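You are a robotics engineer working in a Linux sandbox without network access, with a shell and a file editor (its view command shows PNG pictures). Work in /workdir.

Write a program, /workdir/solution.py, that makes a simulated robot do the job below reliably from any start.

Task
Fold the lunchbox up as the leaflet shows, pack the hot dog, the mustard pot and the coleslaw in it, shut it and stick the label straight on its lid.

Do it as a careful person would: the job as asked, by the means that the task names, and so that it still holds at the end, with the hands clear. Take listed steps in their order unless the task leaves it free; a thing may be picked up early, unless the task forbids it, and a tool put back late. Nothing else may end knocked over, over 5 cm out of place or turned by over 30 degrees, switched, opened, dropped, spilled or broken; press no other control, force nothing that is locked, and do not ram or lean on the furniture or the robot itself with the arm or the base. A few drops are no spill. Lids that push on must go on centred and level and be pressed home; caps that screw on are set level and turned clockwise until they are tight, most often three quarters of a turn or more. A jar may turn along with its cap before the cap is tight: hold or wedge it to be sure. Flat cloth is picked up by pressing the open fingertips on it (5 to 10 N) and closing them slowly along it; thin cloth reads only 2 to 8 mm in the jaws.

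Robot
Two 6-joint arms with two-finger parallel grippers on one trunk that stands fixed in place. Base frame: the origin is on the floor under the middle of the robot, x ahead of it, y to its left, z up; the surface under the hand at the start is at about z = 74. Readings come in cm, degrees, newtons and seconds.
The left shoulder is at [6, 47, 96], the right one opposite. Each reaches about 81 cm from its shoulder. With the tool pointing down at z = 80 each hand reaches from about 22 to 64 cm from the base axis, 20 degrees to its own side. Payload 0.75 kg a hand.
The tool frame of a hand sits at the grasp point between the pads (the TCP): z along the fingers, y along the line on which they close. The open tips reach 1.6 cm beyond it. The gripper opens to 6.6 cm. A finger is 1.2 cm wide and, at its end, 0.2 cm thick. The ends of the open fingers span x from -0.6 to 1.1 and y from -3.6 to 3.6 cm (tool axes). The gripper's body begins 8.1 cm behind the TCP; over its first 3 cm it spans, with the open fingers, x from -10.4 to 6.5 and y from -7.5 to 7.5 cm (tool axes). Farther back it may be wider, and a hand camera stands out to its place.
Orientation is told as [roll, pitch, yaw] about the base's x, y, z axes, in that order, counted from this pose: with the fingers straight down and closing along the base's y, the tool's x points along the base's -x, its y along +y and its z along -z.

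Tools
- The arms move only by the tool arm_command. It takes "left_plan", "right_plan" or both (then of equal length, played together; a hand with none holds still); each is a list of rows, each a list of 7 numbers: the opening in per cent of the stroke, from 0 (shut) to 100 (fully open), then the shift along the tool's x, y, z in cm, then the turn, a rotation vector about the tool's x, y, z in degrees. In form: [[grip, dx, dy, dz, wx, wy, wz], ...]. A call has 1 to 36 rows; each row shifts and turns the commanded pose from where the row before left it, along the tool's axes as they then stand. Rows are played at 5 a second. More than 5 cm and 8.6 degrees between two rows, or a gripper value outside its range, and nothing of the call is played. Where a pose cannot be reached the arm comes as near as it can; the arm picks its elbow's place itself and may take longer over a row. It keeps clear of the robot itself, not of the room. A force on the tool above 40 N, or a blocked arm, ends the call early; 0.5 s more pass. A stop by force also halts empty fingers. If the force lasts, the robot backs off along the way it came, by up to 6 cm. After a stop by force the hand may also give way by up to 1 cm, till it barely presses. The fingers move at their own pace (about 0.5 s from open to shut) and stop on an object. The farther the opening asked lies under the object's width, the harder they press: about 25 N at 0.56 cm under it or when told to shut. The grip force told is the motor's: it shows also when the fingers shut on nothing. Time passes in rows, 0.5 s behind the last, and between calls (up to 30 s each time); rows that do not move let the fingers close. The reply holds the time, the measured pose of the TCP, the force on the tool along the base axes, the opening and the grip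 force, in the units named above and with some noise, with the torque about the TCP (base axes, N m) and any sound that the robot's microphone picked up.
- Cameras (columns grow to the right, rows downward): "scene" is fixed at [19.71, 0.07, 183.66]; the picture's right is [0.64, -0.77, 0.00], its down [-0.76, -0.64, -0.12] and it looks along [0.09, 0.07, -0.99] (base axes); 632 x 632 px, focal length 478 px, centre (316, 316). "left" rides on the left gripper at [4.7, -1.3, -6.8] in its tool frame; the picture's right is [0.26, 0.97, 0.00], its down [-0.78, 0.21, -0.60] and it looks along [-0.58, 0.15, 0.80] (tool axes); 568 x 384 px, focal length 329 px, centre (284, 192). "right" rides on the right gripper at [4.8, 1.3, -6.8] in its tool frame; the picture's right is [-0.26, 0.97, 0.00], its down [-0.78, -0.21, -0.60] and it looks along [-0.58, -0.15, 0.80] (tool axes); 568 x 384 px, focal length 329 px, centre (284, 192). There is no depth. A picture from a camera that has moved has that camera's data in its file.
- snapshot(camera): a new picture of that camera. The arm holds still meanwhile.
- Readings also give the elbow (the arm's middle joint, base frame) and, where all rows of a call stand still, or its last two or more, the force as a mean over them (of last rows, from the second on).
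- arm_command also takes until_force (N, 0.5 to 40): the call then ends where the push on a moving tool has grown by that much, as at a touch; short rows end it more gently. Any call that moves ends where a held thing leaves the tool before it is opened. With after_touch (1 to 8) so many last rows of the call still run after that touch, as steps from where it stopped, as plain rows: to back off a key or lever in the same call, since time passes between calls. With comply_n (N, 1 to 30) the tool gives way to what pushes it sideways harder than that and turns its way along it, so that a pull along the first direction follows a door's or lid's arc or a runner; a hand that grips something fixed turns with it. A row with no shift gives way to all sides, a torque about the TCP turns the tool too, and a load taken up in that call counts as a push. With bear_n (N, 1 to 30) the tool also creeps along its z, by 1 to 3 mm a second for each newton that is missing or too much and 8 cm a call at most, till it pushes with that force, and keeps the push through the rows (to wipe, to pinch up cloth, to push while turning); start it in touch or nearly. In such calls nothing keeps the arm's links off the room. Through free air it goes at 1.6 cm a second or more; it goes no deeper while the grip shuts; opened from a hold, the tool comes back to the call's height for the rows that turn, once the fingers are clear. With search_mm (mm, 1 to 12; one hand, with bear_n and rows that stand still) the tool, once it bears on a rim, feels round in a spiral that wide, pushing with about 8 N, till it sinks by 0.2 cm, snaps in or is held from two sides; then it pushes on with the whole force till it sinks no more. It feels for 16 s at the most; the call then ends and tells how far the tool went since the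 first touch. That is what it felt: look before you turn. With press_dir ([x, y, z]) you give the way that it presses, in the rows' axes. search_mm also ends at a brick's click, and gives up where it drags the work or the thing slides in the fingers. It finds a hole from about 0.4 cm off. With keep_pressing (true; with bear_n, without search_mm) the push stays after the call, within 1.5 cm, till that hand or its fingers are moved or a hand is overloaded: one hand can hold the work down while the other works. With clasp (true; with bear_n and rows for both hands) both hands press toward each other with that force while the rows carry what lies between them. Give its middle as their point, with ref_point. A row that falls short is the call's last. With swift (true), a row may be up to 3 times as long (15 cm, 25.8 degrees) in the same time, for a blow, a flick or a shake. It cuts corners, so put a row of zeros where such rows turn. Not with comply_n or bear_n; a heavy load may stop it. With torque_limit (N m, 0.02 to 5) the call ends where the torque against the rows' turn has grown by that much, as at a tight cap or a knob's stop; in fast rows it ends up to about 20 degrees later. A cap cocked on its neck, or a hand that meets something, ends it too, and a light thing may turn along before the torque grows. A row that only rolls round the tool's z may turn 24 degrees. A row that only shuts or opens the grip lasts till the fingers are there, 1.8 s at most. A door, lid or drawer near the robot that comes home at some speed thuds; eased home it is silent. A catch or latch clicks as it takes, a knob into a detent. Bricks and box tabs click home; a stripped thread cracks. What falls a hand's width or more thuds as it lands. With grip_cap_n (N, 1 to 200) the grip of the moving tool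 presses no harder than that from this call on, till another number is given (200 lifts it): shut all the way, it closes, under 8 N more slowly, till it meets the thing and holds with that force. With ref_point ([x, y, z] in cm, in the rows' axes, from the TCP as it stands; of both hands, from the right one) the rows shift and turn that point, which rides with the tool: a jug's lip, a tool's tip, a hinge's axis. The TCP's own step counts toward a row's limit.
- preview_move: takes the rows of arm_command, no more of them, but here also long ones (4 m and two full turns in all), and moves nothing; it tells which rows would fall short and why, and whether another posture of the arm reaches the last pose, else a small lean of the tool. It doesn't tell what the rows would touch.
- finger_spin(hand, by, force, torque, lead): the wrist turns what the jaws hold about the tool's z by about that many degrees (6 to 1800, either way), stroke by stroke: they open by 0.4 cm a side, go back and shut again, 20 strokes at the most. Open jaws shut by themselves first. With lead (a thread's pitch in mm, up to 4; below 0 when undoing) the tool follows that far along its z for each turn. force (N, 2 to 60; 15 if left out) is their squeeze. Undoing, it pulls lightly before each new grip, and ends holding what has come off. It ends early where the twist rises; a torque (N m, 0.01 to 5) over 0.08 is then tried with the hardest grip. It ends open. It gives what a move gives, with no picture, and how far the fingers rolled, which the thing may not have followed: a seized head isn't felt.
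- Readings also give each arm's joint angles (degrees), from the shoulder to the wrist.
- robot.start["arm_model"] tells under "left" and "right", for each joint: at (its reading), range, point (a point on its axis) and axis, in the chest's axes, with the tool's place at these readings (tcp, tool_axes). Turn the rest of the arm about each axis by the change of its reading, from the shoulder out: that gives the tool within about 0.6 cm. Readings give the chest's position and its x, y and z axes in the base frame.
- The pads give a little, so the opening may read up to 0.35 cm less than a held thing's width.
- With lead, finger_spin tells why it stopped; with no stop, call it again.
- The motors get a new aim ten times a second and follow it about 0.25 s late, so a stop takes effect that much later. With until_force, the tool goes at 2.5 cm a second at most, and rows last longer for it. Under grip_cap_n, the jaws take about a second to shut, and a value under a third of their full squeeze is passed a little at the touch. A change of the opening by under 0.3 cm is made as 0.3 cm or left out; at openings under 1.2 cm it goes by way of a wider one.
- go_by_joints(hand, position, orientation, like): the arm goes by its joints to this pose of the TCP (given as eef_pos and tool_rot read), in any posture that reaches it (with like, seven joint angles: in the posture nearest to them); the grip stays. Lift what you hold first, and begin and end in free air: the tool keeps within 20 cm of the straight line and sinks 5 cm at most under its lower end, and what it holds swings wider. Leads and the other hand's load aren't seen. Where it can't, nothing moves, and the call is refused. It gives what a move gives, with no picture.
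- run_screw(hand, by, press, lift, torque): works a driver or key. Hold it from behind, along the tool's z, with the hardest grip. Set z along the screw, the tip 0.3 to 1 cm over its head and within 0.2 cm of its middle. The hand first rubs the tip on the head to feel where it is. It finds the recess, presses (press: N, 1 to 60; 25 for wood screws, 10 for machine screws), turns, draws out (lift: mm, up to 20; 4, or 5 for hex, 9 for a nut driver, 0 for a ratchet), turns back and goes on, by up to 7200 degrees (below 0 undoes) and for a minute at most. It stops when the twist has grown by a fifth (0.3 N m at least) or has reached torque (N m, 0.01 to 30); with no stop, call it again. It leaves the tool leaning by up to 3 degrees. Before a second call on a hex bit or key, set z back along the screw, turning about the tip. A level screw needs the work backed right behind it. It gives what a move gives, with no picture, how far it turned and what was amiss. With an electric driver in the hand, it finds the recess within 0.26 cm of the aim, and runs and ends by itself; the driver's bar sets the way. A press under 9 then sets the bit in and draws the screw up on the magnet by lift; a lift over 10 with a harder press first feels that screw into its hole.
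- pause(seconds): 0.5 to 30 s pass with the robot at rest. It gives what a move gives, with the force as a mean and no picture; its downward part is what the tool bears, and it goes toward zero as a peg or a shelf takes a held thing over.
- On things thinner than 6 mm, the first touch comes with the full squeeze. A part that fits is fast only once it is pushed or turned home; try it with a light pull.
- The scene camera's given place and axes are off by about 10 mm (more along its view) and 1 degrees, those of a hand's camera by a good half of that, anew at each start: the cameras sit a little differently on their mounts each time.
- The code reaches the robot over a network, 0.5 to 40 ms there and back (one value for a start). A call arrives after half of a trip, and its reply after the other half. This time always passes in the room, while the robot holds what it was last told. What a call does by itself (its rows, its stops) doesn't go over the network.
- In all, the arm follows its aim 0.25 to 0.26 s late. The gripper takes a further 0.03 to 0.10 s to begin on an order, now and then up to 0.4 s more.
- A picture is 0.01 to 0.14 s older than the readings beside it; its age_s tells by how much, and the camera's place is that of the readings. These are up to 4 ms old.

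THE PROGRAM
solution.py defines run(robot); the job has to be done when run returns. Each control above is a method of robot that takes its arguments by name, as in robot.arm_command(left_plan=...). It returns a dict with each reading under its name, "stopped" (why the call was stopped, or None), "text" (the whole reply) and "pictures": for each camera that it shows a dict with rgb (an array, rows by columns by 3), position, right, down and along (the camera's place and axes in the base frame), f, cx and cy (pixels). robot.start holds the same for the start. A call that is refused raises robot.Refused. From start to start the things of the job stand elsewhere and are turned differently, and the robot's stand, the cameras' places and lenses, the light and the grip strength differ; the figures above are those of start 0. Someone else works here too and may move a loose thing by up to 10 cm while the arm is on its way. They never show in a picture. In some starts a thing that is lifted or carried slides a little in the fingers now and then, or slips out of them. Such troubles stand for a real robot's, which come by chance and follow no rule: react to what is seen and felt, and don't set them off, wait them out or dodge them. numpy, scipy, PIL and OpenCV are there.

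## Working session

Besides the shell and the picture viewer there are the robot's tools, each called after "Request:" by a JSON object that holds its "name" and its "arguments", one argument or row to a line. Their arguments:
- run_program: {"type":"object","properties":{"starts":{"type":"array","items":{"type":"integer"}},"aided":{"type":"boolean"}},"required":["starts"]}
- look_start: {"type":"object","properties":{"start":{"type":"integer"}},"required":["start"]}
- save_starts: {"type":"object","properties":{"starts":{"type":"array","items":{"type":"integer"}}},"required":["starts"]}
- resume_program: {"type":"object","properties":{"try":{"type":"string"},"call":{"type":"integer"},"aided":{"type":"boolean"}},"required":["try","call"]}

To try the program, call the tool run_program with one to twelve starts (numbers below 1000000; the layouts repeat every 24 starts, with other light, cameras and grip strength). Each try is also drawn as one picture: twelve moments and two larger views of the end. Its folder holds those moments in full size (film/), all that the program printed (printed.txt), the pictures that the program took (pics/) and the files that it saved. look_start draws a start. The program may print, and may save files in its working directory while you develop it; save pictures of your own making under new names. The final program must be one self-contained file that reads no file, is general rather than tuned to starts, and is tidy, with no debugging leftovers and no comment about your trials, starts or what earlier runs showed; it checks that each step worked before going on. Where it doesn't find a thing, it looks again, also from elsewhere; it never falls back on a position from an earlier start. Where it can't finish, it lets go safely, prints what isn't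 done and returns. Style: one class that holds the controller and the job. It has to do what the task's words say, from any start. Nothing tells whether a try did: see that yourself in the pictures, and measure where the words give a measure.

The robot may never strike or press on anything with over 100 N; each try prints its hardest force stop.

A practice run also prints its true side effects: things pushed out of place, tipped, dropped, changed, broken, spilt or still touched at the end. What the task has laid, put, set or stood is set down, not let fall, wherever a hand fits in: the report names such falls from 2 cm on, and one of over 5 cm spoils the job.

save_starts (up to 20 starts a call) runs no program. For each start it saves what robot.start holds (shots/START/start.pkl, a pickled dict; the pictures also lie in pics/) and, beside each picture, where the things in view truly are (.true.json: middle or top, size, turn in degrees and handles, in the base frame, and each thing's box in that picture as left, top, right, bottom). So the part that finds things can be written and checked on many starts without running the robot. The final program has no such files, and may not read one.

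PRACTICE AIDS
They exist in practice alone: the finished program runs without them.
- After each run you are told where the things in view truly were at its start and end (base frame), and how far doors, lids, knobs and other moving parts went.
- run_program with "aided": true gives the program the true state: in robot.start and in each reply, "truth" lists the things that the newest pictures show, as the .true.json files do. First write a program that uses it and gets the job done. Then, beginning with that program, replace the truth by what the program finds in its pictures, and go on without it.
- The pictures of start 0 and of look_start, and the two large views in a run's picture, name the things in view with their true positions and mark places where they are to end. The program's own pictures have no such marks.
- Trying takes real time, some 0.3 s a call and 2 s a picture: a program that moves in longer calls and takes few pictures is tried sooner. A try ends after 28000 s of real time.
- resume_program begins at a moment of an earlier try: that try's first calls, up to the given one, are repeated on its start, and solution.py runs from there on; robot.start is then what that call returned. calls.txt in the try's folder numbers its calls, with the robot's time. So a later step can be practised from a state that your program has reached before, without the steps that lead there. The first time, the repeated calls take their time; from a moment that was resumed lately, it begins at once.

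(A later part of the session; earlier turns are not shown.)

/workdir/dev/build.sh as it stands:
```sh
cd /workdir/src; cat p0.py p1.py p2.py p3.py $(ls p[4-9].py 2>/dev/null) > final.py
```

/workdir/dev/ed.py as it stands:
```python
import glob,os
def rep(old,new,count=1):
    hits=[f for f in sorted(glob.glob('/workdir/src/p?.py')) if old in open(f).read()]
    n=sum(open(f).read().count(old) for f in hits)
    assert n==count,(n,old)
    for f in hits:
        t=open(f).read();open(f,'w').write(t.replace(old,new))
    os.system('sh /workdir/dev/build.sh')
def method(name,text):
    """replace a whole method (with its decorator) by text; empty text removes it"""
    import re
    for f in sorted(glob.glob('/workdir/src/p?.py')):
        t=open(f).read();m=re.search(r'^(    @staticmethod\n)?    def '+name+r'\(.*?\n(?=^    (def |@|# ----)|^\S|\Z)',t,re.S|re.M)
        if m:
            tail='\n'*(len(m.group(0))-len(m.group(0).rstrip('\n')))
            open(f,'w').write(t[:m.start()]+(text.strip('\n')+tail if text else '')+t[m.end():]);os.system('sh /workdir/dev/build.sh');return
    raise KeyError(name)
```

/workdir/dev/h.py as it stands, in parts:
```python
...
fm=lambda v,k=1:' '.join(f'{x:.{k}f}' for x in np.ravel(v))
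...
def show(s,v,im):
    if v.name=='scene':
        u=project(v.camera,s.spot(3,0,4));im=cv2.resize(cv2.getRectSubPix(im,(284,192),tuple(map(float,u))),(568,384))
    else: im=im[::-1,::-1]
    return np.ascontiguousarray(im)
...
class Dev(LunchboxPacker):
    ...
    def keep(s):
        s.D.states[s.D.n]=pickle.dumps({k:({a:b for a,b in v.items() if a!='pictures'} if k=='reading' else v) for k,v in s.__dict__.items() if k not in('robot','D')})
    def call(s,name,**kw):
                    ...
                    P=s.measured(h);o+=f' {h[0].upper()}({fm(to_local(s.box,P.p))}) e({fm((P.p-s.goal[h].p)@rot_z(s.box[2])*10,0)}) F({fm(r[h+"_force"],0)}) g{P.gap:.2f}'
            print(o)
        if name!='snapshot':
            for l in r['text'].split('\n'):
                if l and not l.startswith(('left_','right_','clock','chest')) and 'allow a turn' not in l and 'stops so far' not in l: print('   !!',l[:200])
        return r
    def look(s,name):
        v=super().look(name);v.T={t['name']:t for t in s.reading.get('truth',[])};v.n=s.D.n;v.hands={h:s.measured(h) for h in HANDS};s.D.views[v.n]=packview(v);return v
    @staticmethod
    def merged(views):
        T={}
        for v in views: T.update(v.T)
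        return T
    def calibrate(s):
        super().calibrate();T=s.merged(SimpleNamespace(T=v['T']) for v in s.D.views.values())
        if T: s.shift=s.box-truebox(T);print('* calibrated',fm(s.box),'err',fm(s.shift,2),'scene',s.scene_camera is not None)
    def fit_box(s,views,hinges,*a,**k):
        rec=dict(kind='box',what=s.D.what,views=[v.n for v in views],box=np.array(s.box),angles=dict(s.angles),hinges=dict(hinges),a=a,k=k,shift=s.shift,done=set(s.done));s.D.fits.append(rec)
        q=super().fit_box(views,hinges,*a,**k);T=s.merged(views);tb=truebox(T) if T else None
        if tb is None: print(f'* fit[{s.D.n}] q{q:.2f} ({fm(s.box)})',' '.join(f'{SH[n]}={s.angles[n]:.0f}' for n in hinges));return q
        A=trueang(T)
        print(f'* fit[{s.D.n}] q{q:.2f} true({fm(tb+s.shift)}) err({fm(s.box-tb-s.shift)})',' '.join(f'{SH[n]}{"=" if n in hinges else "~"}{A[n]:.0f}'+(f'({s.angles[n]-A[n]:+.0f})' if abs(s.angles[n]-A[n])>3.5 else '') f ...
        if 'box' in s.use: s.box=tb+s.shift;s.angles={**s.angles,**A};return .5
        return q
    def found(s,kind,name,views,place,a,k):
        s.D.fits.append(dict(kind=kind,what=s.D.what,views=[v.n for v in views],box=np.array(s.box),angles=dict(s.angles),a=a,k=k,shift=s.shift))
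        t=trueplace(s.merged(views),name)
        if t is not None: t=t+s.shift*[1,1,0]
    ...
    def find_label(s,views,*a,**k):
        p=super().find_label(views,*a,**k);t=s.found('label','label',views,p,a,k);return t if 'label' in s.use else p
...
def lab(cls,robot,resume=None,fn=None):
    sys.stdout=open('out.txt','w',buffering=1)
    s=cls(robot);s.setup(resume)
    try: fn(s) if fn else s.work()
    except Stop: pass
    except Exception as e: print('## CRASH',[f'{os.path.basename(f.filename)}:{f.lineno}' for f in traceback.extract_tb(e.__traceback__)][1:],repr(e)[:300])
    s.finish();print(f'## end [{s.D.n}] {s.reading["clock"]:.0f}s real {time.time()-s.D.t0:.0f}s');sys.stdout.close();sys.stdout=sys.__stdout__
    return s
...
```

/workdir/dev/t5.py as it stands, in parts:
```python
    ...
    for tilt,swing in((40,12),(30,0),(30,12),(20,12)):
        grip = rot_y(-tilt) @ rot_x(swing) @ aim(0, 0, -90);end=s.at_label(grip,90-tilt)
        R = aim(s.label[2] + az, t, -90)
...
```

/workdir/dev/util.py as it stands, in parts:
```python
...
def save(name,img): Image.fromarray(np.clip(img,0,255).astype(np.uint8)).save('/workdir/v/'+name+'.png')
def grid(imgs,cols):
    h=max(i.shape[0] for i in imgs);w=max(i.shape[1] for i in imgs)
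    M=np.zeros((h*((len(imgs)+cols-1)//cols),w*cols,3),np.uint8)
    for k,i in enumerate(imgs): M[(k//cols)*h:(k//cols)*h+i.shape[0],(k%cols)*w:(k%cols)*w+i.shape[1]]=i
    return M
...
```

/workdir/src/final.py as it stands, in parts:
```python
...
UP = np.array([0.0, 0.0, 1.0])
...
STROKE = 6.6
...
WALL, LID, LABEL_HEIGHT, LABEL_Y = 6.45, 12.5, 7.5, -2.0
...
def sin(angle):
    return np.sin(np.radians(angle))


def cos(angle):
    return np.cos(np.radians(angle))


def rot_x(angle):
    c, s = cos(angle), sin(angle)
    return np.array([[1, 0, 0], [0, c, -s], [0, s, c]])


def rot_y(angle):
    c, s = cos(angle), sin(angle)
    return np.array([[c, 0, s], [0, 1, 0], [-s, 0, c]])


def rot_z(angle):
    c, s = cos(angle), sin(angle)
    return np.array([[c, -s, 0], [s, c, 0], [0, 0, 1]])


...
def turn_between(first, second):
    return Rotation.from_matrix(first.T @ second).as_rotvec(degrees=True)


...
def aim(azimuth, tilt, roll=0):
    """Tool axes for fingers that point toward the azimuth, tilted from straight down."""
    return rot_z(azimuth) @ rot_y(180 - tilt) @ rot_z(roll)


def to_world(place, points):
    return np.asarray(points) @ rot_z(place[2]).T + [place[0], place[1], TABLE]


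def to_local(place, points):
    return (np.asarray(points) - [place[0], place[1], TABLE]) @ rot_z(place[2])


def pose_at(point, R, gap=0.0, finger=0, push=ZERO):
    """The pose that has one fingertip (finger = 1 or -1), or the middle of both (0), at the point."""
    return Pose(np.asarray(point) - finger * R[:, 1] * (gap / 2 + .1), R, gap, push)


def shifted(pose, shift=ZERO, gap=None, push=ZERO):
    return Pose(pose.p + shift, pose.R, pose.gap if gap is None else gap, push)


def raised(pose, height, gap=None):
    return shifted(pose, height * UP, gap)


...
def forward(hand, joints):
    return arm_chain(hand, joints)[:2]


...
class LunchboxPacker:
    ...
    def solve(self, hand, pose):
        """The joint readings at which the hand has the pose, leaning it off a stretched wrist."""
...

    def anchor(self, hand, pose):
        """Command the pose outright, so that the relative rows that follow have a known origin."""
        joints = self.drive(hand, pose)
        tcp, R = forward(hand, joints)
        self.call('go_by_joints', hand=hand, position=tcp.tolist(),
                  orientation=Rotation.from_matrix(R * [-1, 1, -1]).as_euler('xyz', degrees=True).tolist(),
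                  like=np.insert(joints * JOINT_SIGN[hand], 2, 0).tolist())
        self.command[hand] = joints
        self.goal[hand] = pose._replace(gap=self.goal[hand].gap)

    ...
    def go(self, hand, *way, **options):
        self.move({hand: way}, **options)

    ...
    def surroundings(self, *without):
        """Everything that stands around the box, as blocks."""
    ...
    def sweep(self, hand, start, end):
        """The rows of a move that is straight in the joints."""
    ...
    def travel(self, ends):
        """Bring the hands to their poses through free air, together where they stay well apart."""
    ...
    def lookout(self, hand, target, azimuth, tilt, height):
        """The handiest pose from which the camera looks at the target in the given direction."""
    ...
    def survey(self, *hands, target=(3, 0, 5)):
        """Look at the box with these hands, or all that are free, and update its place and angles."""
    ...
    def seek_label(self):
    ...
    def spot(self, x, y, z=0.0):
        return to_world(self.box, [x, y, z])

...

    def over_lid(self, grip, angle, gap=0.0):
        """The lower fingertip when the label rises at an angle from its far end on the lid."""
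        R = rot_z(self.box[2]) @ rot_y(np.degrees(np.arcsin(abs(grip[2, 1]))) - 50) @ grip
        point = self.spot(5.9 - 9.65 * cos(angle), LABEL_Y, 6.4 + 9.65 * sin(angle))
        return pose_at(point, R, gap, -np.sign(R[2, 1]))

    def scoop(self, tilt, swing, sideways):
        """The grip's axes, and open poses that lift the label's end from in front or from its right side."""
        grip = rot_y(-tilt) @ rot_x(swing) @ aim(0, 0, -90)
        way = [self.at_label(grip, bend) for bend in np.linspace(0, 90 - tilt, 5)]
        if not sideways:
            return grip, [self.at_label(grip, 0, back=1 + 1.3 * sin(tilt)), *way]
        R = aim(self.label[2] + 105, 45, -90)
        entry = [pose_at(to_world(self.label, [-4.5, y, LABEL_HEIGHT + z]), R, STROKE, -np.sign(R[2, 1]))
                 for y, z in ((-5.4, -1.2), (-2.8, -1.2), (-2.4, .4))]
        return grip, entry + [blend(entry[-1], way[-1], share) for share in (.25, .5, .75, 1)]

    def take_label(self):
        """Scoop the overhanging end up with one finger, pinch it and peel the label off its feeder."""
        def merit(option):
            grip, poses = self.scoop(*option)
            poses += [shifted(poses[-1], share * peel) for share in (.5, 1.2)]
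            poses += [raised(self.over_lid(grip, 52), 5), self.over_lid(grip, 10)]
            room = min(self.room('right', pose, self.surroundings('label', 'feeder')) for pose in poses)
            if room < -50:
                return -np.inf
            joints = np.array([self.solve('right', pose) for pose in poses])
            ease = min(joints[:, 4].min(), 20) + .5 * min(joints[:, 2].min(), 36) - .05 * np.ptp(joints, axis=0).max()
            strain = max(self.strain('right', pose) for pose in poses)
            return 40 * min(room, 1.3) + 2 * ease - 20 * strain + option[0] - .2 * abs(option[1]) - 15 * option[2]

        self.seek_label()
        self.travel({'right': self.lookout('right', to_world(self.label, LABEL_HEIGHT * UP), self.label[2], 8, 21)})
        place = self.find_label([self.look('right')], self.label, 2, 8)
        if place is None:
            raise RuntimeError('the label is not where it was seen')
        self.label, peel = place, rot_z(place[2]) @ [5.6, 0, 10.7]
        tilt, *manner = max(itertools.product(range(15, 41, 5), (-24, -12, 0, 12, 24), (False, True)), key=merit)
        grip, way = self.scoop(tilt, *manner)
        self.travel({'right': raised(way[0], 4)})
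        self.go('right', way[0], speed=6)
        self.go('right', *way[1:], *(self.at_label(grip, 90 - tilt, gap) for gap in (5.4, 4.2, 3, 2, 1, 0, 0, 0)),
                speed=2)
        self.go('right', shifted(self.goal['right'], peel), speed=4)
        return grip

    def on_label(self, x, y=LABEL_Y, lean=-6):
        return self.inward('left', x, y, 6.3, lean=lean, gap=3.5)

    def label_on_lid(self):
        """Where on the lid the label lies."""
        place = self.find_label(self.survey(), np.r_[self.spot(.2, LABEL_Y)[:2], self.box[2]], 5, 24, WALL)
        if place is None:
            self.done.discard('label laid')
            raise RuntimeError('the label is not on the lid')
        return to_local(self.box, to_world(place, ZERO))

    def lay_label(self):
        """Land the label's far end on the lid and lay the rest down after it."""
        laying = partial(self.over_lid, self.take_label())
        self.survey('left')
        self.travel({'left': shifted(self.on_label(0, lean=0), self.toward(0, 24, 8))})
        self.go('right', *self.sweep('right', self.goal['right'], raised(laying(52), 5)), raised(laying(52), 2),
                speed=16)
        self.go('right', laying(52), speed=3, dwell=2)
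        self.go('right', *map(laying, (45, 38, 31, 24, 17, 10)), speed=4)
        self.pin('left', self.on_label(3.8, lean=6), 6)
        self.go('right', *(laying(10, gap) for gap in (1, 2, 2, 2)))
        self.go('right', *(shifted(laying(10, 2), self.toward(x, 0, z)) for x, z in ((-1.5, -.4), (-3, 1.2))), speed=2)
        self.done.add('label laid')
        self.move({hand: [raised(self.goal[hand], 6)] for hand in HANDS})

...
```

```bash
cd /workdir/dev; python3 - <<'EOF'
from ed import *
rep('''    def anchor(self, hand, pose):''','''    def reaches(self, hand, way):
        """Whether the robot, which keeps a margin of its own around its stand, would go through the poses."""
        way = self.sweep(hand, self.goal[hand], way[0])[::4] + way
        frames = [forward(hand, joints) for joints in (self.command[hand], *map(partial(self.solve, hand), way))]
        rows = [np.r_[100, (end - start) @ axes, turn_between(axes, R)].tolist()
                for (start, axes), (end, R) in zip(frames, frames[1:])]
        return 'fall short' not in self.call('preview_move', **{f'{hand}_plan': rows[:36]})['text']

    def anchor(self, hand, pose):''')
method('at_label','''    @staticmethod
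    def label_grip(place, point, tilt, swing, gap, turn=0):
        """The right hand with its lower fingertip at a point and its fingers closing along the label."""
        R = rot_z(place[2] + turn) @ rot_y(-tilt) @ rot_x(swing) @ aim(0, 0, -90)
        return pose_at(to_world(place, point), R, gap, 1)

    def at_label(self, tilt, swing, bend, gap=STROKE, back=0.0):
        """The lower fingertip under the label's overhanging end when that is bent up by some angle."""
        x = 1.3 * sin(tilt) - 2.9 - 2.8 * cos(bend) - back
        z = max(2.8 * sin(bend) - 1.3 * cos(tilt), -.55 * STROKE * sin(tilt))
        return self.label_grip(self.label, [x, 0, LABEL_HEIGHT + z], tilt, swing, gap)
''')
method('over_lid','''    def over_lid(self, place, swing, angle, gap=0.0):
        """The hand when the label rises at an angle from its far end, on its way down to a place."""
        return self.label_grip(place, [5.7 - 9.65 * cos(angle), 0, 6.4 + 9.65 * sin(angle)], 50, swing, gap)

    def label_target(self):
        return np.r_[self.spot(.2, LABEL_Y)[:2], self.box[2]]
''')
method('scoop','''    def scoop(self, tilt, swing, sideways):
        """Open poses that get under the label's end, from in front or from its left, and bend it up."""
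        way = [self.at_label(tilt, swing, bend) for bend in np.linspace(0, 90 - tilt, 5)]
        if not sideways:
            return [self.at_label(tilt, swing, 0, back=1 + 1.3 * sin(tilt)), *way]
        return [self.label_grip(self.label, [x, y, LABEL_HEIGHT + z], 16, -50, STROKE, -25)
                for x, y, z in ((-4.5, 5.4, -.9), (-4.5, 3, -.9), (-4.4, 2.2, 0), (-3.8, 1.2, 1.3))] + way[-1:]
''')
method('take_label','''    def take_label(self):
        """Scoop the overhanging end up with one finger, pinch it and peel the label off its feeder."""
        def merit(tilt, swing, sideways):
            poses = self.scoop(tilt, swing, sideways)
            poses += [shifted(poses[-1], share * peel) for share in (.5, 1.2)]
            poses += [raised(self.over_lid(self.label_target(), swing, angle), z) for angle, z in ((52, 5), (10, 0))]
            room = min(self.room('right', pose, self.surroundings('label', 'feeder')) for pose in poses)
            if room < -50 or tilt < 15 and not sideways:
                return -np.inf
            joints = np.array([self.solve('right', pose) for pose in poses])
            ease = min(joints[:, 4].min(), 20) + .5 * min(joints[:, 2].min(), 36) - .05 * np.ptp(joints, axis=0).max()
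            strain = max(self.strain('right', pose) for pose in poses)
            return 40 * min(room, 1.3) + 2 * ease - 20 * strain + tilt - .2 * abs(swing) - 35 * sideways

        self.seek_label()
        self.travel({'right': self.lookout('right', to_world(self.label, LABEL_HEIGHT * UP), self.label[2], 8, 21)})
        place = self.find_label([self.look('right')], self.label, 2, 8)
        if place is None:
            raise RuntimeError('the label is not where it was seen')
        self.label, peel = place, rot_z(place[2]) @ [5.6, 0, 10.7]
        options = itertools.product((-5, 5, *range(15, 41, 5)), (-12, 0, 12), (False, True))
        for worth, tilt, swing, sideways in sorted(((merit(*option), *option) for option in options), reverse=True):
            way = self.scoop(tilt, swing, sideways)
            if worth > -np.inf and self.reaches('right', [shifted(pose, [-.5, 0, 0]) for pose in way]):
                break
        else:
            raise RuntimeError('the label is out of reach')
        self.travel({'right': raised(way[0], 4)})
        self.go('right', way[0], speed=6)
        closing = [self.at_label(tilt, swing, 90 - tilt, gap) for gap in (5.4, 4.2, 3, 2, 1, 0, 0, 0)]
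        self.go('right', *way[1:], *closing, speed=2)
        self.go('right', shifted(closing[-1], peel), speed=4)
        return swing
''')
rep('''        laying = partial(self.over_lid, self.take_label())
        self.survey('left')
''','''        swing = self.take_label()
        self.survey('left')
        laying = partial(self.over_lid, self.label_target(), swing)
''')
rep("np.r_[self.spot(.2, LABEL_Y)[:2], self.box[2]], 5, 24, WALL)","self.label_target(), 5, 24, WALL)")
EOF
cat > ../solution.py <<'EOF'
import sys; sys.path.insert(0,'/workdir/dev')
from h import *
class X(Dev):
    def reaches(s,h,way):
        r=super().reaches(h,way);print('reaches',r,fm(to_local(s.label,way[-1].p)),len(way));return r
    def see2(s,tag):
        for c in('right','left'):
            v=s.look(c);s.D.shots=getattr(s.D,'shots',[])+[show(s,v,v.rgb)]
            if 'label' in v.T: print('%',tag,v.T['label'])
def fn(s):
    s.calibrate();s.seek_label();s.box=np.array([38.,6,0]);s.keep()
    swing=s.take_label()
    s.travel({'left':s.lookout('left',s.spot(3,0,5),-55,36,26)})
    P=raised(s.over_lid(s.label_target(),swing,52),5)
    s.go('right',*s.sweep('right',s.goal['right'],P),speed=16);s.keep();s.see2('held')
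def run(robot): lab(X,robot,None,fn)
EOF
```

```text
(no output)
```

Request:
{"name": "run_program", "arguments": {
  "starts": [18,15,12,2],
  "aided": true
}}

```text
start 18: the program ran to its end; ended at 50 s after 78 calls; force stops 0; side effects: none; picture: runs/118_start18/film.png
truly, at the start (base frame, cm): lunchbox middle [25.6, 13.9, 74.2], turned -92.0 degrees; hot dog middle [29.4, 45.1, 76.0], turned 75.0 degrees; mustard pot middle [55.1, 32.0, 75.3], turned -17.0 degrees; coleslaw middle [44.1, 40.2, 75.7], turned 40.0 degrees; label middle [24.2, -28.7, 81.5], turned -91.0 degrees; lunchbox right outer wall middle [25.1, 0.4, 74.2], turned to 0.0 degrees (shut 90.0, open 0.0); lunchbox right back ear middle [34.5, 0.7, 74.1], turned to 0.0 degrees (shut 90.0, open 0.0); lunchbox right wall top middle [24.9, -3.0, 74.2], turned to 0.0 degrees (shut 90.0, open 0.0); lunchbox right inner wall middle [24.8, -6.5, 74.2], turned to 0.0 degrees (shut 90.0, open 0.0); lunchbox back wall middle [35.2, 13.5, 74.1], turned to 0.0 degrees (shut 90.0, open 0.0); lunchbox right lid wing middle [44.2, 1.6, 74.1], turned to 0.0 degrees (shut 90.0, open 0.0); lunchbox front wall middle [16.1, 14.3, 74.2], turned to -0.0 degrees (shut 90.0, open 0.0); lunchbox lid middle [44.6, 13.1, 74.1], turned to -0.0 degrees (shut 90.0, open 0.0); lunchbox left inner wall middle [26.5, 34.3, 74.1], turned to -0.0 degrees (shut 90.0, open 0.0); lunchbox left wall top middle [26.4, 30.9, 74.2], turned to -0.0 degrees (shut 90.0, open 0.0); label feeder middle [26.8, -28.7, 77.7], turned -91.0 degrees
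truly, at the end (base frame, cm): lunchbox middle [25.6, 13.9, 74.2], turned -92.0 degrees; hot dog middle [29.4, 45.1, 76.0], turned 75.0 degrees; lunchbox inside top [26.0, 13.9, 74.3], turned -92.0 degrees; mustard pot middle [55.1, 32.0, 75.3], turned -17.0 degrees; coleslaw middle [44.1, 40.2, 75.7], turned 40.0 degrees; label middle [24.2, -28.7, 81.5], turned -91.0 degrees; label feeder middle [26.8, -28.7, 77.7], turned -91.0 degrees; lunchbox left inner wall middle [26.5, 34.3, 74.1], turned to -0.0 degrees (shut 90.0, open 0.0); lunchbox left wall top middle [26.4, 30.9, 74.2], turned to -0.0 degrees (shut 90.0, open 0.0); lunchbox left outer wall middle [26.2, 27.4, 74.2], turned to 0.0 degrees (shut 90.0, open 0.0); thumb nut middle [25.0, -49.5, 74.8], turned -180.0 degrees; lunchbox right inner wall middle [24.8, -6.5, 74.2], turned to 0.0 degrees (shut 90.0, open 0.0); lunchbox left back ear middle [35.6, 26.4, 74.1], turned to 0.0 degrees (shut 90.0, open 0.0); lunchbox left front ear middle [16.8, 27.2, 74.2], turned to -0.0 degrees (shut 90.0, open 0.0); pink runner stone middle [35.0, -51.0, 74.9], turned -90.0 degrees; lunchbox right wall top middle [24.9, -3.0, 74.2], turned to 0.0 degrees (shut 90.0, open 0.0)
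truly, parts that move: lunchbox right outer wall turns from 90 (shut) to 0 (open) degrees: 0 at the start, 0 to 0 on the way, 0 at the end; lunchbox right back ear turns from 90 (shut) to 0 (open) degrees: 0 at the start, 0 to 0 on the way, 0 at the end; lunchbox right wall top turns from 90 (shut) to 0 (open) degrees: 0 at the start, 0 to 0 on the way, 0 at the end; lunchbox right inner wall turns from 90 (shut) to 0 (open) degrees: 0 at the start, 0 to 0 on the way, 0 at the end; lunchbox back wall turns from 90 (shut) to 0 (open) degrees: 0 at the start, 0 to 0 on the way, 0 at the end; lunchbox right lid wing turns from 90 (shut) to 0 (open) degrees: 0 at the start, 0 to 0 on the way, 0 at the end; lunchbox front wall turns from 90 (shut) to 0 (open) degrees: -0 at the start, -0 to -0 on the way, -0 at the end; lunchbox lid turns from 90 (shut) to 0 (open) degrees: -0 at the start, -0 to -0 on the way, -0 at the end

start 15: the program ran to its end; ended at 71 s after 46 calls; force stops 0; side effects: lunch label is still touched; picture: runs/118_start15/film.png
truly, at the start (base frame, cm): lunchbox middle [29.8, 9.7, 74.1], turned -56.0 degrees; hot dog middle [26.7, 40.1, 75.8], turned -116.0 degrees; lunchbox inside top [30.1, 9.9, 74.3], turned -56.0 degrees; mustard pot middle [48.3, 29.7, 75.6], turned -90.0 degrees; coleslaw middle [44.7, 42.7, 75.7], turned 111.0 degrees; label middle [27.6, -27.0, 81.5], turned -103.0 degrees; lunchbox right front ear middle [29.2, -6.2, 74.1], turned to -0.0 degrees (shut 90.0, open 0.0); lunchbox right outer wall middle [37.4, -1.5, 74.1], turned to -0.0 degrees (shut 90.0, open 0.0); lunchbox front wall middle [21.9, 4.3, 74.1], turned to 0.0 degrees (shut 90.0, open 0.0); lunchbox right wall top middle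 [39.3, -4.3, 74.1], turned to -0.0 degrees (shut 90.0, open 0.0); lunchbox right inner wall middle [41.3, -7.2, 74.2], turned to -0.0 degrees (shut 90.0, open 0.0); lunchbox right back ear middle [44.8, 4.4, 74.2], turned to 0.0 degrees (shut 90.0, open 0.0); lunchbox back wall middle [37.7, 15.1, 74.1], turned to 0.0 degrees (shut 90.0, open 0.0); lunchbox left lid wing middle [39.1, 30.0, 74.1], turned to 0.0 degrees (shut 90.0, open 0.0); lunchbox left outer wall middle [22.2, 20.9, 74.1], turned to 0.0 degrees (shut 90.0, open 0.0); label feeder middle [30.1, -27.5, 77.7], turned -103.0 degrees
truly, at the end (base frame, cm): lunchbox middle [29.8, 9.7, 74.1], turned -56.0 degrees; hot dog middle [26.7, 40.1, 75.8], turned -116.0 degrees; lunchbox inside top [30.1, 9.9, 74.3], turned -56.0 degrees; mustard pot middle [48.3, 29.7, 75.6], turned -90.0 degrees; coleslaw middle [44.7, 42.7, 75.7], turned 111.0 degrees; label middle [41.5, 4.3, 92.4], turned -12.0 degrees; lunchbox right outer wall middle [37.4, -1.5, 74.1], turned to -0.0 degrees (shut 90.0, open 0.0); lunchbox right back ear middle [44.8, 4.4, 74.2], turned to 0.0 degrees (shut 90.0, open 0.0); lunchbox right wall top middle [39.3, -4.3, 74.1], turned to -0.0 degrees (shut 90.0, open 0.0); lunchbox back wall middle [37.7, 15.1, 74.1], turned to 0.0 degrees (shut 90.0, open 0.0); lunchbox right inner wall middle [41.3, -7.2, 74.2], turned to -0.0 degrees (shut 90.0, open 0.0); lunchbox right front ear middle [29.2, -6.2, 74.1], turned to -0.0 degrees (shut 90.0, open 0.0); lunchbox front wall middle [21.9, 4.3, 74.1], turned to 0.0 degrees (shut 90.0, open 0.0); lunchbox right lid wing middle [52.1, 10.9, 74.1], turned to 0.0 degrees (shut 90.0, open 0.0); lunchbox lid middle [45.5, 20.4, 74.1], turned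 to -0.0 degrees (shut 90.0, open 0.0); lunchbox left back ear middle [30.3, 25.6, 74.1], turned to 0.0 degrees (shut 90.0, open 0.0)
truly, parts that move: lunchbox right front ear turns from 90 (shut) to 0 (open) degrees: -0 at the start, -0 to -0 on the way, -0 at the end; lunchbox right outer wall turns from 90 (shut) to 0 (open) degrees: -0 at the start, -0 to -0 on the way, -0 at the end; lunchbox front wall turns from 90 (shut) to 0 (open) degrees: 0 at the start, 0 to 0 on the way, 0 at the end; lunchbox right wall top turns from 90 (shut) to 0 (open) degrees: -0 at the start, -0 to -0 on the way, -0 at the end; lunchbox right inner wall turns from 90 (shut) to 0 (open) degrees: -0 at the start, -0 to -0 on the way, -0 at the end; lunchbox right back ear turns from 90 (shut) to 0 (open) degrees: 0 at the start, 0 to 0 on the way, 0 at the end; lunchbox back wall turns from 90 (shut) to 0 (open) degrees: 0 at the start, 0 to 0 on the way, 0 at the end; lunchbox left lid wing turns from 90 (shut) to 0 (open) degrees: 0 at the start, 0 to 0 on the way, 0 at the end

start 12: the program ran to its end; ended at 74 s after 45 calls; force stops 0; side effects: lunch label is still touched; picture: runs/118_start12/film.png
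truly, at the start (base frame, cm): lunchbox middle [28.7, 6.3, 74.1], turned -84.0 degrees; hot dog middle [27.1, 40.9, 75.8], turned 69.0 degrees; lunchbox inside top [29.1, 6.3, 74.3], turned -84.0 degrees; mustard pot middle [56.1, 29.2, 75.3], turned -51.0 degrees; coleslaw middle [43.0, 29.4, 75.7], turned -177.0 degrees; label middle [45.4, -36.0, 81.5], turned -54.0 degrees; lunchbox right outer wall middle [30.2, -7.1, 74.1], turned to 0.0 degrees (shut 90.0, open 0.0); lunchbox right wall top middle [30.6, -10.6, 74.1], turned to 0.0 degrees (shut 90.0, open 0.0); lunchbox right front ear middle [20.8, -7.5, 74.1], turned to -0.0 degrees (shut 90.0, open 0.0); lunchbox right back ear middle [39.5, -5.5, 74.1], turned to 0.0 degrees (shut 90.0, open 0.0); lunchbox right inner wall middle [31.0, -14.0, 74.1], turned to 0.0 degrees (shut 90.0, open 0.0); lunchbox front wall middle [19.2, 5.2, 74.1], turned to 0.0 degrees (shut 90.0, open 0.0); lunchbox back wall middle [38.2, 7.3, 74.1], turned to -0.0 degrees (shut 90.0, open 0.0); lunchbox right lid wing middle [48.9, -3.1, 74.1], turned to 0.0 degrees (shut 90.0, open 0.0); lunchbox lid middle [47.6, 8.4, 74.1], turned to -0.0 degrees (shut 90.0, open 0.0); lunchbox left lid wing middle [46.4, 19.8, 74.1], turned to 0.0 degrees (shut 90.0, open 0.0)
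truly, at the end (base frame, cm): lunchbox middle [28.7, 6.3, 74.1], turned -84.0 degrees; hot dog middle [27.1, 40.9, 75.8], turned 69.0 degrees; lunchbox inside top [29.1, 6.3, 74.3], turned -84.0 degrees; mustard pot middle [56.1, 29.2, 75.3], turned -51.0 degrees; coleslaw middle [43.0, 29.4, 75.7], turned -177.0 degrees; label middle [41.6, 2.9, 89.9], turned -92.0 degrees; lunchbox back wall middle [38.2, 7.3, 74.1], turned to -0.0 degrees (shut 90.0, open 0.0); lunchbox right back ear middle [39.5, -5.5, 74.1], turned to 0.0 degrees (shut 90.0, open 0.0); lunchbox lid middle [47.6, 8.4, 74.1], turned to -0.0 degrees (shut 90.0, open 0.0); lunchbox right lid wing middle [48.9, -3.1, 74.1], turned to 0.0 degrees (shut 90.0, open 0.0); lunchbox right outer wall middle [30.2, -7.1, 74.1], turned to 0.0 degrees (shut 90.0, open 0.0); lunchbox right wall top middle [30.6, -10.6, 74.1], turned to 0.0 degrees (shut 90.0, open 0.0); lunchbox left back ear middle [36.7, 20.1, 74.1], turned to 0.0 degrees (shut 90.0, open 0.0); lunchbox left lid wing middle [46.4, 19.8, 74.1], turned to 0.0 degrees (shut 90.0, open 0.0); lunchbox tuck flap middle [56.5, 9.3, 74.1], turned to -0.0 degrees (shut 90.0, open 0.0); lunchbox front wall middle [19.2, 5.2, 74.1], turned to 0.0 degrees (shut 90.0, open 0.0)
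truly, parts that move: lunchbox right outer wall turns from 90 (shut) to 0 (open) degrees: 0 at the start, 0 to 0 on the way, 0 at the end; lunchbox right wall top turns from 90 (shut) to 0 (open) degrees: 0 at the start, 0 to 0 on the way, 0 at the end; lunchbox right front ear turns from 90 (shut) to 0 (open) degrees: -0 at the start, -0 to -0 on the way, -0 at the end; lunchbox right back ear turns from 90 (shut) to 0 (open) degrees: 0 at the start, 0 to 0 on the way, 0 at the end; lunchbox right inner wall turns from 90 (shut) to 0 (open) degrees: 0 at the start, 0 to 0 on the way, 0 at the end; lunchbox front wall turns from 90 (shut) to 0 (open) degrees: 0 at the start, 0 to 0 on the way, 0 at the end; lunchbox back wall turns from 90 (shut) to 0 (open) degrees: -0 at the start, -0 to -0 on the way, -0 at the end; lunchbox right lid wing turns from 90 (shut) to 0 (open) degrees: 0 at the start, 0 to 0 on the way, 0 at the end

start 2: the program ran to its end; ended at 69 s after 45 calls; force stops 0; side effects: lunch label is still touched; picture: runs/118_start2/film.png
truly, at the start (base frame, cm): lunchbox middle [27.9, 9.6, 74.1], turned -116.0 degrees; hot dog middle [50.2, 36.2, 75.8], turned 175.0 degrees; lunchbox inside top [28.3, 9.4, 74.3], turned -116.0 degrees; mustard pot middle [50.7, 27.6, 75.3], turned -15.0 degrees; coleslaw middle [30.4, 42.4, 75.7], turned 15.0 degrees; label middle [34.7, -28.6, 81.5], turned -126.0 degrees; lunchbox right back ear middle [30.6, -6.1, 74.1], turned to 0.0 degrees (shut 90.0, open 0.0); lunchbox right lid wing middle [39.9, -9.3, 74.1], turned to 0.0 degrees (shut 90.0, open 0.0); lunchbox back wall middle [36.5, 5.3, 74.1], turned to -0.0 degrees (shut 90.0, open 0.0); lunchbox lid middle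 [44.9, 1.1, 74.1], turned to -0.0 degrees (shut 90.0, open 0.0); lunchbox right outer wall middle [21.9, -2.5, 74.1], turned to 0.0 degrees (shut 90.0, open 0.0); lunchbox right wall top middle [20.4, -5.6, 74.1], turned to 0.0 degrees (shut 90.0, open 0.0); lunchbox left inner wall middle [37.0, 27.8, 74.1], turned to 0.0 degrees (shut 90.0, open 0.0); lunchbox right inner wall middle [18.8, -8.7, 74.1], turned to 0.0 degrees (shut 90.0, open 0.0); lunchbox tuck flap middle [53.0, -2.9, 74.1], turned to -0.0 degrees (shut 90.0, open 0.0); lunchbox left wall top middle [35.5, 24.8, 74.1], turned to 0.0 degrees (shut 90.0, open 0.0)
truly, at the end (base frame, cm): lunchbox middle [27.9, 9.6, 74.1], turned -116.0 degrees; hot dog middle [50.2, 36.2, 75.8], turned 175.0 degrees; lunchbox inside top [28.3, 9.4, 74.3], turned -116.0 degrees; mustard pot middle [50.7, 27.6, 75.3], turned -15.0 degrees; coleslaw middle [30.4, 42.4, 75.7], turned 15.0 degrees; label middle [40.4, 3.2, 89.9], turned -89.0 degrees; lunchbox back wall middle [36.5, 5.3, 74.1], turned to -0.0 degrees (shut 90.0, open 0.0); lunchbox lid middle [44.9, 1.1, 74.1], turned to -0.0 degrees (shut 90.0, open 0.0); lunchbox right back ear middle [30.6, -6.1, 74.1], turned to 0.0 degrees (shut 90.0, open 0.0); lunchbox right lid wing middle [39.9, -9.3, 74.1], turned to 0.0 degrees (shut 90.0, open 0.0); lunchbox left back ear middle [42.1, 16.9, 74.1], turned to 0.0 degrees (shut 90.0, open 0.0); lunchbox left lid wing middle [50.2, 11.4, 74.1], turned to 0.0 degrees (shut 90.0, open 0.0); lunchbox right outer wall middle [21.9, -2.5, 74.1], turned to 0.0 degrees (shut 90.0, open 0.0); lunchbox left outer wall middle [33.9, 21.7, 74.1], turned to 0.0 degrees (shut 90.0, open 0.0); lunchbox tuck flap middle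 [53.0, -2.9, 74.1], turned to -0.0 degrees (shut 90.0, open 0.0); lunchbox right wall top middle [20.4, -5.6, 74.1], turned to 0.0 degrees (shut 90.0, open 0.0)
truly, parts that move: lunchbox right back ear turns from 90 (shut) to 0 (open) degrees: 0 at the start, 0 to 0 on the way, 0 at the end; lunchbox right lid wing turns from 90 (shut) to 0 (open) degrees: 0 at the start, 0 to 0 on the way, 0 at the end; lunchbox back wall turns from 90 (shut) to 0 (open) degrees: -0 at the start, -0 to -0 on the way, -0 at the end; lunchbox lid turns from 90 (shut) to 0 (open) degrees: -0 at the start, -0 to -0 on the way, -0 at the end; lunchbox right outer wall turns from 90 (shut) to 0 (open) degrees: 0 at the start, 0 to 0 on the way, 0 at the end; lunchbox right wall top turns from 90 (shut) to 0 (open) degrees: 0 at the start, 0 to 0 on the way, 0 at the end; lunchbox left inner wall turns from 90 (shut) to 0 (open) degrees: 0 at the start, 0 to 0 on the way, 0 at the end; lunchbox right inner wall turns from 90 (shut) to 0 (open) degrees: 0 at the start, 0 to 0 on the way, 0 at the end
```

```bash
cd /workdir/runs; for d in 118_*; do echo == $d; grep -E "reaches|take_label|^%|##|!!" $d/out.txt | sed -E 's/row [0-9, ]+//' | cut -c1-250| uniq | tail -14; done; cd ../dev; python3 -c "
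from util import *
import glob,numpy as np,cv2
M=grid([np.array(Image.open(f)) for f in sorted(glob.glob('/workdir/runs/118_*/see.png'))],2);save('a',cv2.resize(M,None,fx=.6,fy=.6,interpolation=cv2.INTER_AREA))"
```

```text
== 118_start12
  [33] 48.2 take_label:1729>seek_label:1023>travel:604 R(-9.0 -38.5 28.9) e(1 3 -1) F(-6 -5 -5) g6.60
  [35] 50.3 take_label:1730>travel:604 R(6.4 -43.5 21.0) e(2 -2 0) F(-15 -1 -3) g6.60
   !! every row is in reach
reaches True -0.6 0.3 10.1 6
  [38] 56.0 take_label:1742>travel:604 R(4.9 -44.1 11.4) e(-1 -1 -0) F(12 2 -3) g6.60
  [39] 57.3 take_label:1743 R(4.7 -43.8 7.3) e(-2 1 -2) F(2 2 6) g6.60
  [40] 63.8 take_label:1745 R(5.3 -43.7 9.1) e(2 1 2) F(11 4 0) g0.00
  [41] 67.5 take_label:1746 R(9.6 -40.4 19.6) e(-0 1 -1) F(-4 -2 -6) g0.00
% held {'name': 'label', 'centre': [41.6, 2.9, 89.9], 'size': [7.6, 11.4, 0.0], 'yaw': -92.0, 'tilt': 52, 'foot_top_z': [85.6, 94.3]}
## end [45] 74s real 121s
== 118_start15
  [33] 47.0 take_label:1729>seek_label:1023>travel:604 R(-9.2 -38.8 29.0) e(-0 0 -0) F(-7 -5 -4) g6.61
  [35] 48.6 take_label:1730>travel:604 R(-12.4 -32.8 20.9) e(1 1 -1) F(2 1 5) g6.61
   !! every row is in reach
reaches True -1.7 -0.1 10.8 5
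  [38] 50.7 take_label:1742>travel:604 R(-11.8 -28.8 11.7) e(-2 2 1) F(-7 -11 1) g6.61
  [39] 52.0 take_label:1743 R(-11.9 -29.0 7.4) e(-3 -0 -1) F(-6 -10 4) g6.61
  [40] 59.8 take_label:1745 R(-13.3 -32.6 9.8) e(0 1 -0) F(0 2 6) g3.61
  [41] 62.1 take_label:1745 R(-14.5 -32.3 8.9) e(2 1 2) F(6 0 8) g0.22
  [42] 65.8 take_label:1746 R(-9.4 -33.6 19.4) e(-1 0 -1) F(0 0 -8) g0.03
% held {'name': 'label', 'centre': [41.5, 4.3, 92.4], 'size': [7.6, 11.4, 0.0], 'yaw': -12.0, 'tilt': 59, 'foot_top_z': [86.7, 98.1]}
## end [46] 71s real 120s
== 118_start18
   !! right hand would fall short: (row 3: the arm would meet the robot's body; short by 0.4 cm and 2.0 degrees; another posture of the arm reaches the last pose)
reaches False -0.7 -0.0 10.1 6
   !! right hand would fall short: (row 3: the arm would meet the robot's body; short by 0.9 cm and 4.0 degrees; another posture of the arm reaches the last pose)
reaches False -1.0 -0.0 10.3 6
   !! right hand would fall short: (row 3: the arm would meet the robot's body; short by 1.9 cm and 8.0 degrees; another posture of the arm reaches the last pose)
reaches False -0.7 -0.0 10.1 6
   !! right hand would fall short: (row 4: the arm would meet the robot's body; short by 2.1 cm and 8.0 degrees; another posture of the arm reaches the last pose)
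reaches False -1.0 -0.0 10.3 6
   !! right hand would fall short: (row 4: the arm would meet the robot's body; short by 3.0 cm and 13.0 degrees; another posture of the arm reaches the last pose)
reaches False -0.5 -0.0 9.8 6
   !! right hand would fall short: (row 4: the arm would meet the robot's body; short by 3.8 cm and 14.0 degrees; another posture of the arm reaches the last pose)
reaches False -0.7 -0.0 10.1 6
## CRASH ['solution.py:12', 'final.py:1741'] RuntimeError('the label is out of reach')
## end [78] 49s real 87s
== 118_start2
  [33] 47.7 take_label:1729>seek_label:1023>travel:604 R(-9.3 -38.9 29.2) e(-1 -1 2) F(-7 -4 -4) g6.61
  [35] 49.2 take_label:1730>travel:604 R(-4.3 -33.1 21.1) e(1 1 1) F(-8 -5 -0) g6.61
   !! every row is in reach
reaches True -1.7 -0.3 10.8 6
  [38] 52.5 take_label:1742>travel:604 R(-6.5 -31.8 12.7) e(-1 -1 0) F(4 9 -4) g6.61
  [39] 53.8 take_label:1743 R(-6.5 -31.9 8.6) e(-1 -3 -1) F(0 0 4) g6.61
  [40] 59.7 take_label:1745 R(-5.8 -31.9 9.2) e(4 -1 5) F(-0 -10 10) g0.04
  [41] 63.4 take_label:1746 R(-1.6 -35.1 19.6) e(0 -0 2) F(1 1 -6) g0.04
% held {'name': 'label', 'centre': [40.4, 3.2, 89.9], 'size': [7.6, 11.4, 0.0], 'yaw': -89.0, 'tilt': 53, 'foot_top_z': [85.6, 94.3]}
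## end [45] 69s real 113s
```

View /workdir/v/a.png

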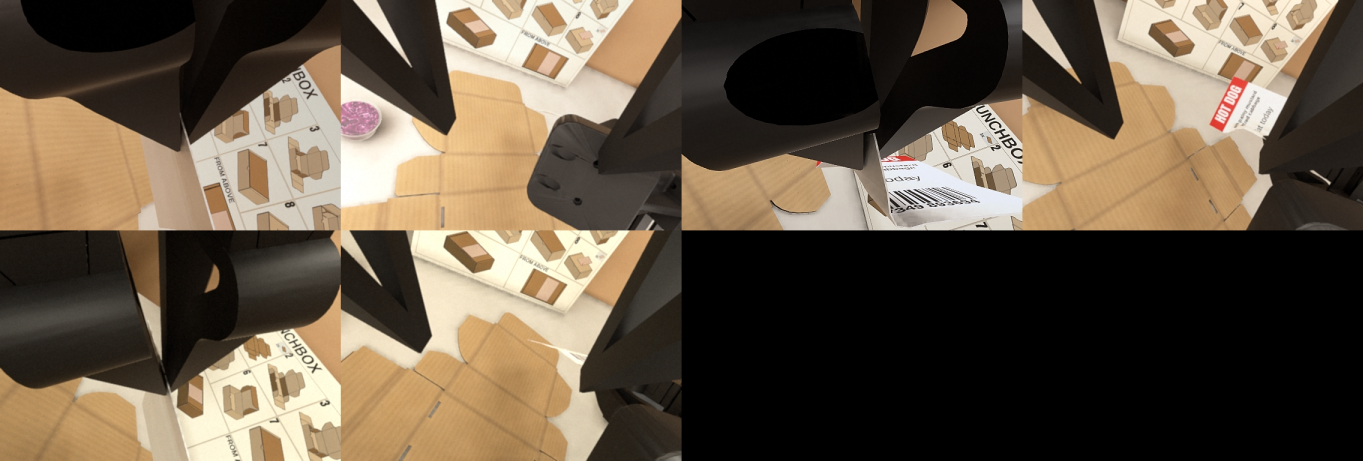

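```bash
cd /workdir/runs; grep -E "reaches|!!" 118_start18/out.txt | sed -E 's/right hand would fall short://; s/the arm would meet//' | cut -c1-120 | paste - - | grep " 5$" | head -12; cd ..; cat > solution.py <<'EOF'
import sys; sys.path.insert(0,'/workdir/dev')
from h import *
class X(Dev):
    watch=('take_label',);cams=('right',)
    def see(s,tag,cams=None):
        T=super().see(tag,cams);print('   ',T.get('label'));return T
def fn(s):
    swing=s.take_label()
def run(robot): lab(X,robot,('118_start15',32),fn)
EOF
```

```text
   !!  row 4, 7 (row 4:  the robot's body; short by 2.2 cm and 0.0 degrees; no clear posture reaches the last pose from 	reaches False -1.8 -0.0 10.8 5
   !!  row 4, 7 (row 4:  the robot's body; short by 2.2 cm and 0.0 degrees; no clear posture reaches the last pose from 	reaches False -1.8 -0.0 10.8 5
   !!  row 4, 7 (row 4:  the robot's body; short by 2.2 cm and 0.0 degrees; no clear posture reaches the last pose from 	reaches False -1.8 -0.0 10.8 5
   !!  row 4, 7 (row 4:  the robot's body; short by 2.2 cm and 0.0 degrees; no clear posture reaches the last pose from 	reaches False -1.5 -0.0 10.7 5
   !!  row 4, 7 (row 4:  the robot's body; short by 2.2 cm and 0.0 degrees; no clear posture reaches the last pose from 	reaches False -1.5 -0.0 10.7 5
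   !!  row 4, 7 (row 4:  the robot's body; short by 2.2 cm and 0.0 degrees; no clear posture reaches the last pose from 	reaches False -1.5 -0.0 10.7 5
   !!  row 4 (row 4:  the robot's body; short by 2.2 cm and 0.0 degrees; another posture of the arm reaches the last pos	reaches False -1.2 -0.0 10.5 5
   !!  row 4 (row 4:  the robot's body; short by 2.2 cm and 0.0 degrees; another posture of the arm reaches the last pos	reaches False -1.2 -0.0 10.5 5
   !!  row 4 (row 4:  the robot's body; short by 2.2 cm and 0.0 degrees; another posture of the arm reaches the last pos	reaches False -1.2 -0.0 10.5 5
   !!  row 4 (row 4:  the robot's body; short by 2.2 cm and 0.0 degrees; another posture of the arm reaches the last pos	reaches False -1.0 -0.0 10.3 5
   !!  row 4 (row 4:  the robot's body; short by 2.2 cm and 0.0 degrees; another posture of the arm reaches the last pos	reaches False -1.0 -0.0 10.3 5
   !!  row 4 (row 4:  the robot's body; short by 2.2 cm and 0.0 degrees; another posture of the arm reaches the last pos	reaches False -1.0 -0.0 10.3 5
```

Request:
{"name": "resume_program", "arguments": {
  "try": "118_start15",
  "call": 32,
  "aided": true
}}

```text
start 15: the program ran to its end; ended at 72 s after 34 calls; force stops 0; side effects: lunch label is still touched; picture: runs/119_start15/film.png
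truly, at the start (base frame, cm): lunchbox middle [29.8, 9.7, 74.1], turned -56.0 degrees; hot dog middle [26.7, 40.1, 75.8], turned -116.0 degrees; lunchbox inside top [30.1, 9.9, 74.3], turned -56.0 degrees; mustard pot middle [48.3, 29.7, 75.6], turned -90.0 degrees; coleslaw middle [44.7, 42.7, 75.7], turned 111.0 degrees; label middle [27.6, -27.0, 81.5], turned -103.0 degrees; lunchbox right front ear middle [29.2, -6.2, 74.1], turned to -0.0 degrees (shut 90.0, open 0.0); lunchbox right outer wall middle [37.4, -1.5, 74.1], turned to -0.0 degrees (shut 90.0, open 0.0); lunchbox front wall middle [21.9, 4.3, 74.1], turned to 0.0 degrees (shut 90.0, open 0.0); lunchbox right wall top middle [39.3, -4.3, 74.1], turned to -0.0 degrees (shut 90.0, open 0.0); lunchbox right inner wall middle [41.3, -7.2, 74.2], turned to -0.0 degrees (shut 90.0, open 0.0); lunchbox right back ear middle [44.8, 4.4, 74.2], turned to 0.0 degrees (shut 90.0, open 0.0); lunchbox back wall middle [37.7, 15.1, 74.1], turned to 0.0 degrees (shut 90.0, open 0.0); lunchbox left lid wing middle [39.1, 30.0, 74.1], turned to 0.0 degrees (shut 90.0, open 0.0); lunchbox left outer wall middle [22.2, 20.9, 74.1], turned to 0.0 degrees (shut 90.0, open 0.0); label feeder middle [30.1, -27.5, 77.7], turned -103.0 degrees
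truly, at the end (base frame, cm): lunchbox middle [29.8, 9.7, 74.1], turned -56.0 degrees; hot dog middle [26.7, 40.1, 75.8], turned -116.0 degrees; lunchbox inside top [30.1, 9.9, 74.3], turned -56.0 degrees; mustard pot middle [48.3, 29.7, 75.6], turned -90.0 degrees; coleslaw middle [44.7, 42.7, 75.7], turned 111.0 degrees; label middle [31.4, -25.0, 90.1], turned -58.0 degrees; label feeder middle [30.1, -27.5, 77.7], turned -103.0 degrees; lunchbox right front ear middle [29.2, -6.2, 74.1], turned to -0.0 degrees (shut 90.0, open 0.0); lunchbox left lid wing middle [39.1, 30.0, 74.1], turned to 0.0 degrees (shut 90.0, open 0.0); lunchbox right inner wall middle [41.3, -7.2, 74.2], turned to -0.0 degrees (shut 90.0, open 0.0); lunchbox left back ear middle [30.3, 25.6, 74.1], turned to 0.0 degrees (shut 90.0, open 0.0); lunchbox right wall top middle [39.3, -4.3, 74.1], turned to -0.0 degrees (shut 90.0, open 0.0); lunchbox left inner wall middle [18.3, 26.6, 74.2], turned to -0.0 degrees (shut 90.0, open 0.0); lunchbox right outer wall middle [37.4, -1.5, 74.1], turned to -0.0 degrees (shut 90.0, open 0.0); thumb nut middle [25.0, -54.5, 74.8], turned 180.0 degrees; lunchbox left wall top middle [20.2, 23.7, 74.2], turned to -0.0 degrees (shut 90.0, open 0.0)
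truly, parts that move: lunchbox right front ear turns from 90 (shut) to 0 (open) degrees: -0 at the start, -0 to -0 on the way, -0 at the end; lunchbox right outer wall turns from 90 (shut) to 0 (open) degrees: -0 at the start, -0 to -0 on the way, -0 at the end; lunchbox front wall turns from 90 (shut) to 0 (open) degrees: 0 at the start, 0 to 0 on the way, 0 at the end; lunchbox right wall top turns from 90 (shut) to 0 (open) degrees: -0 at the start, -0 to -0 on the way, -0 at the end; lunchbox right inner wall turns from 90 (shut) to 0 (open) degrees: -0 at the start, -0 to -0 on the way, -0 at the end; lunchbox right back ear turns from 90 (shut) to 0 (open) degrees: 0 at the start, 0 to 0 on the way, 0 at the end; lunchbox back wall turns from 90 (shut) to 0 (open) degrees: 0 at the start, 0 to 0 on the way, 0 at the end; lunchbox left lid wing turns from 90 (shut) to 0 (open) degrees: 0 at the start, 0 to 0 on the way, 0 at the end
```

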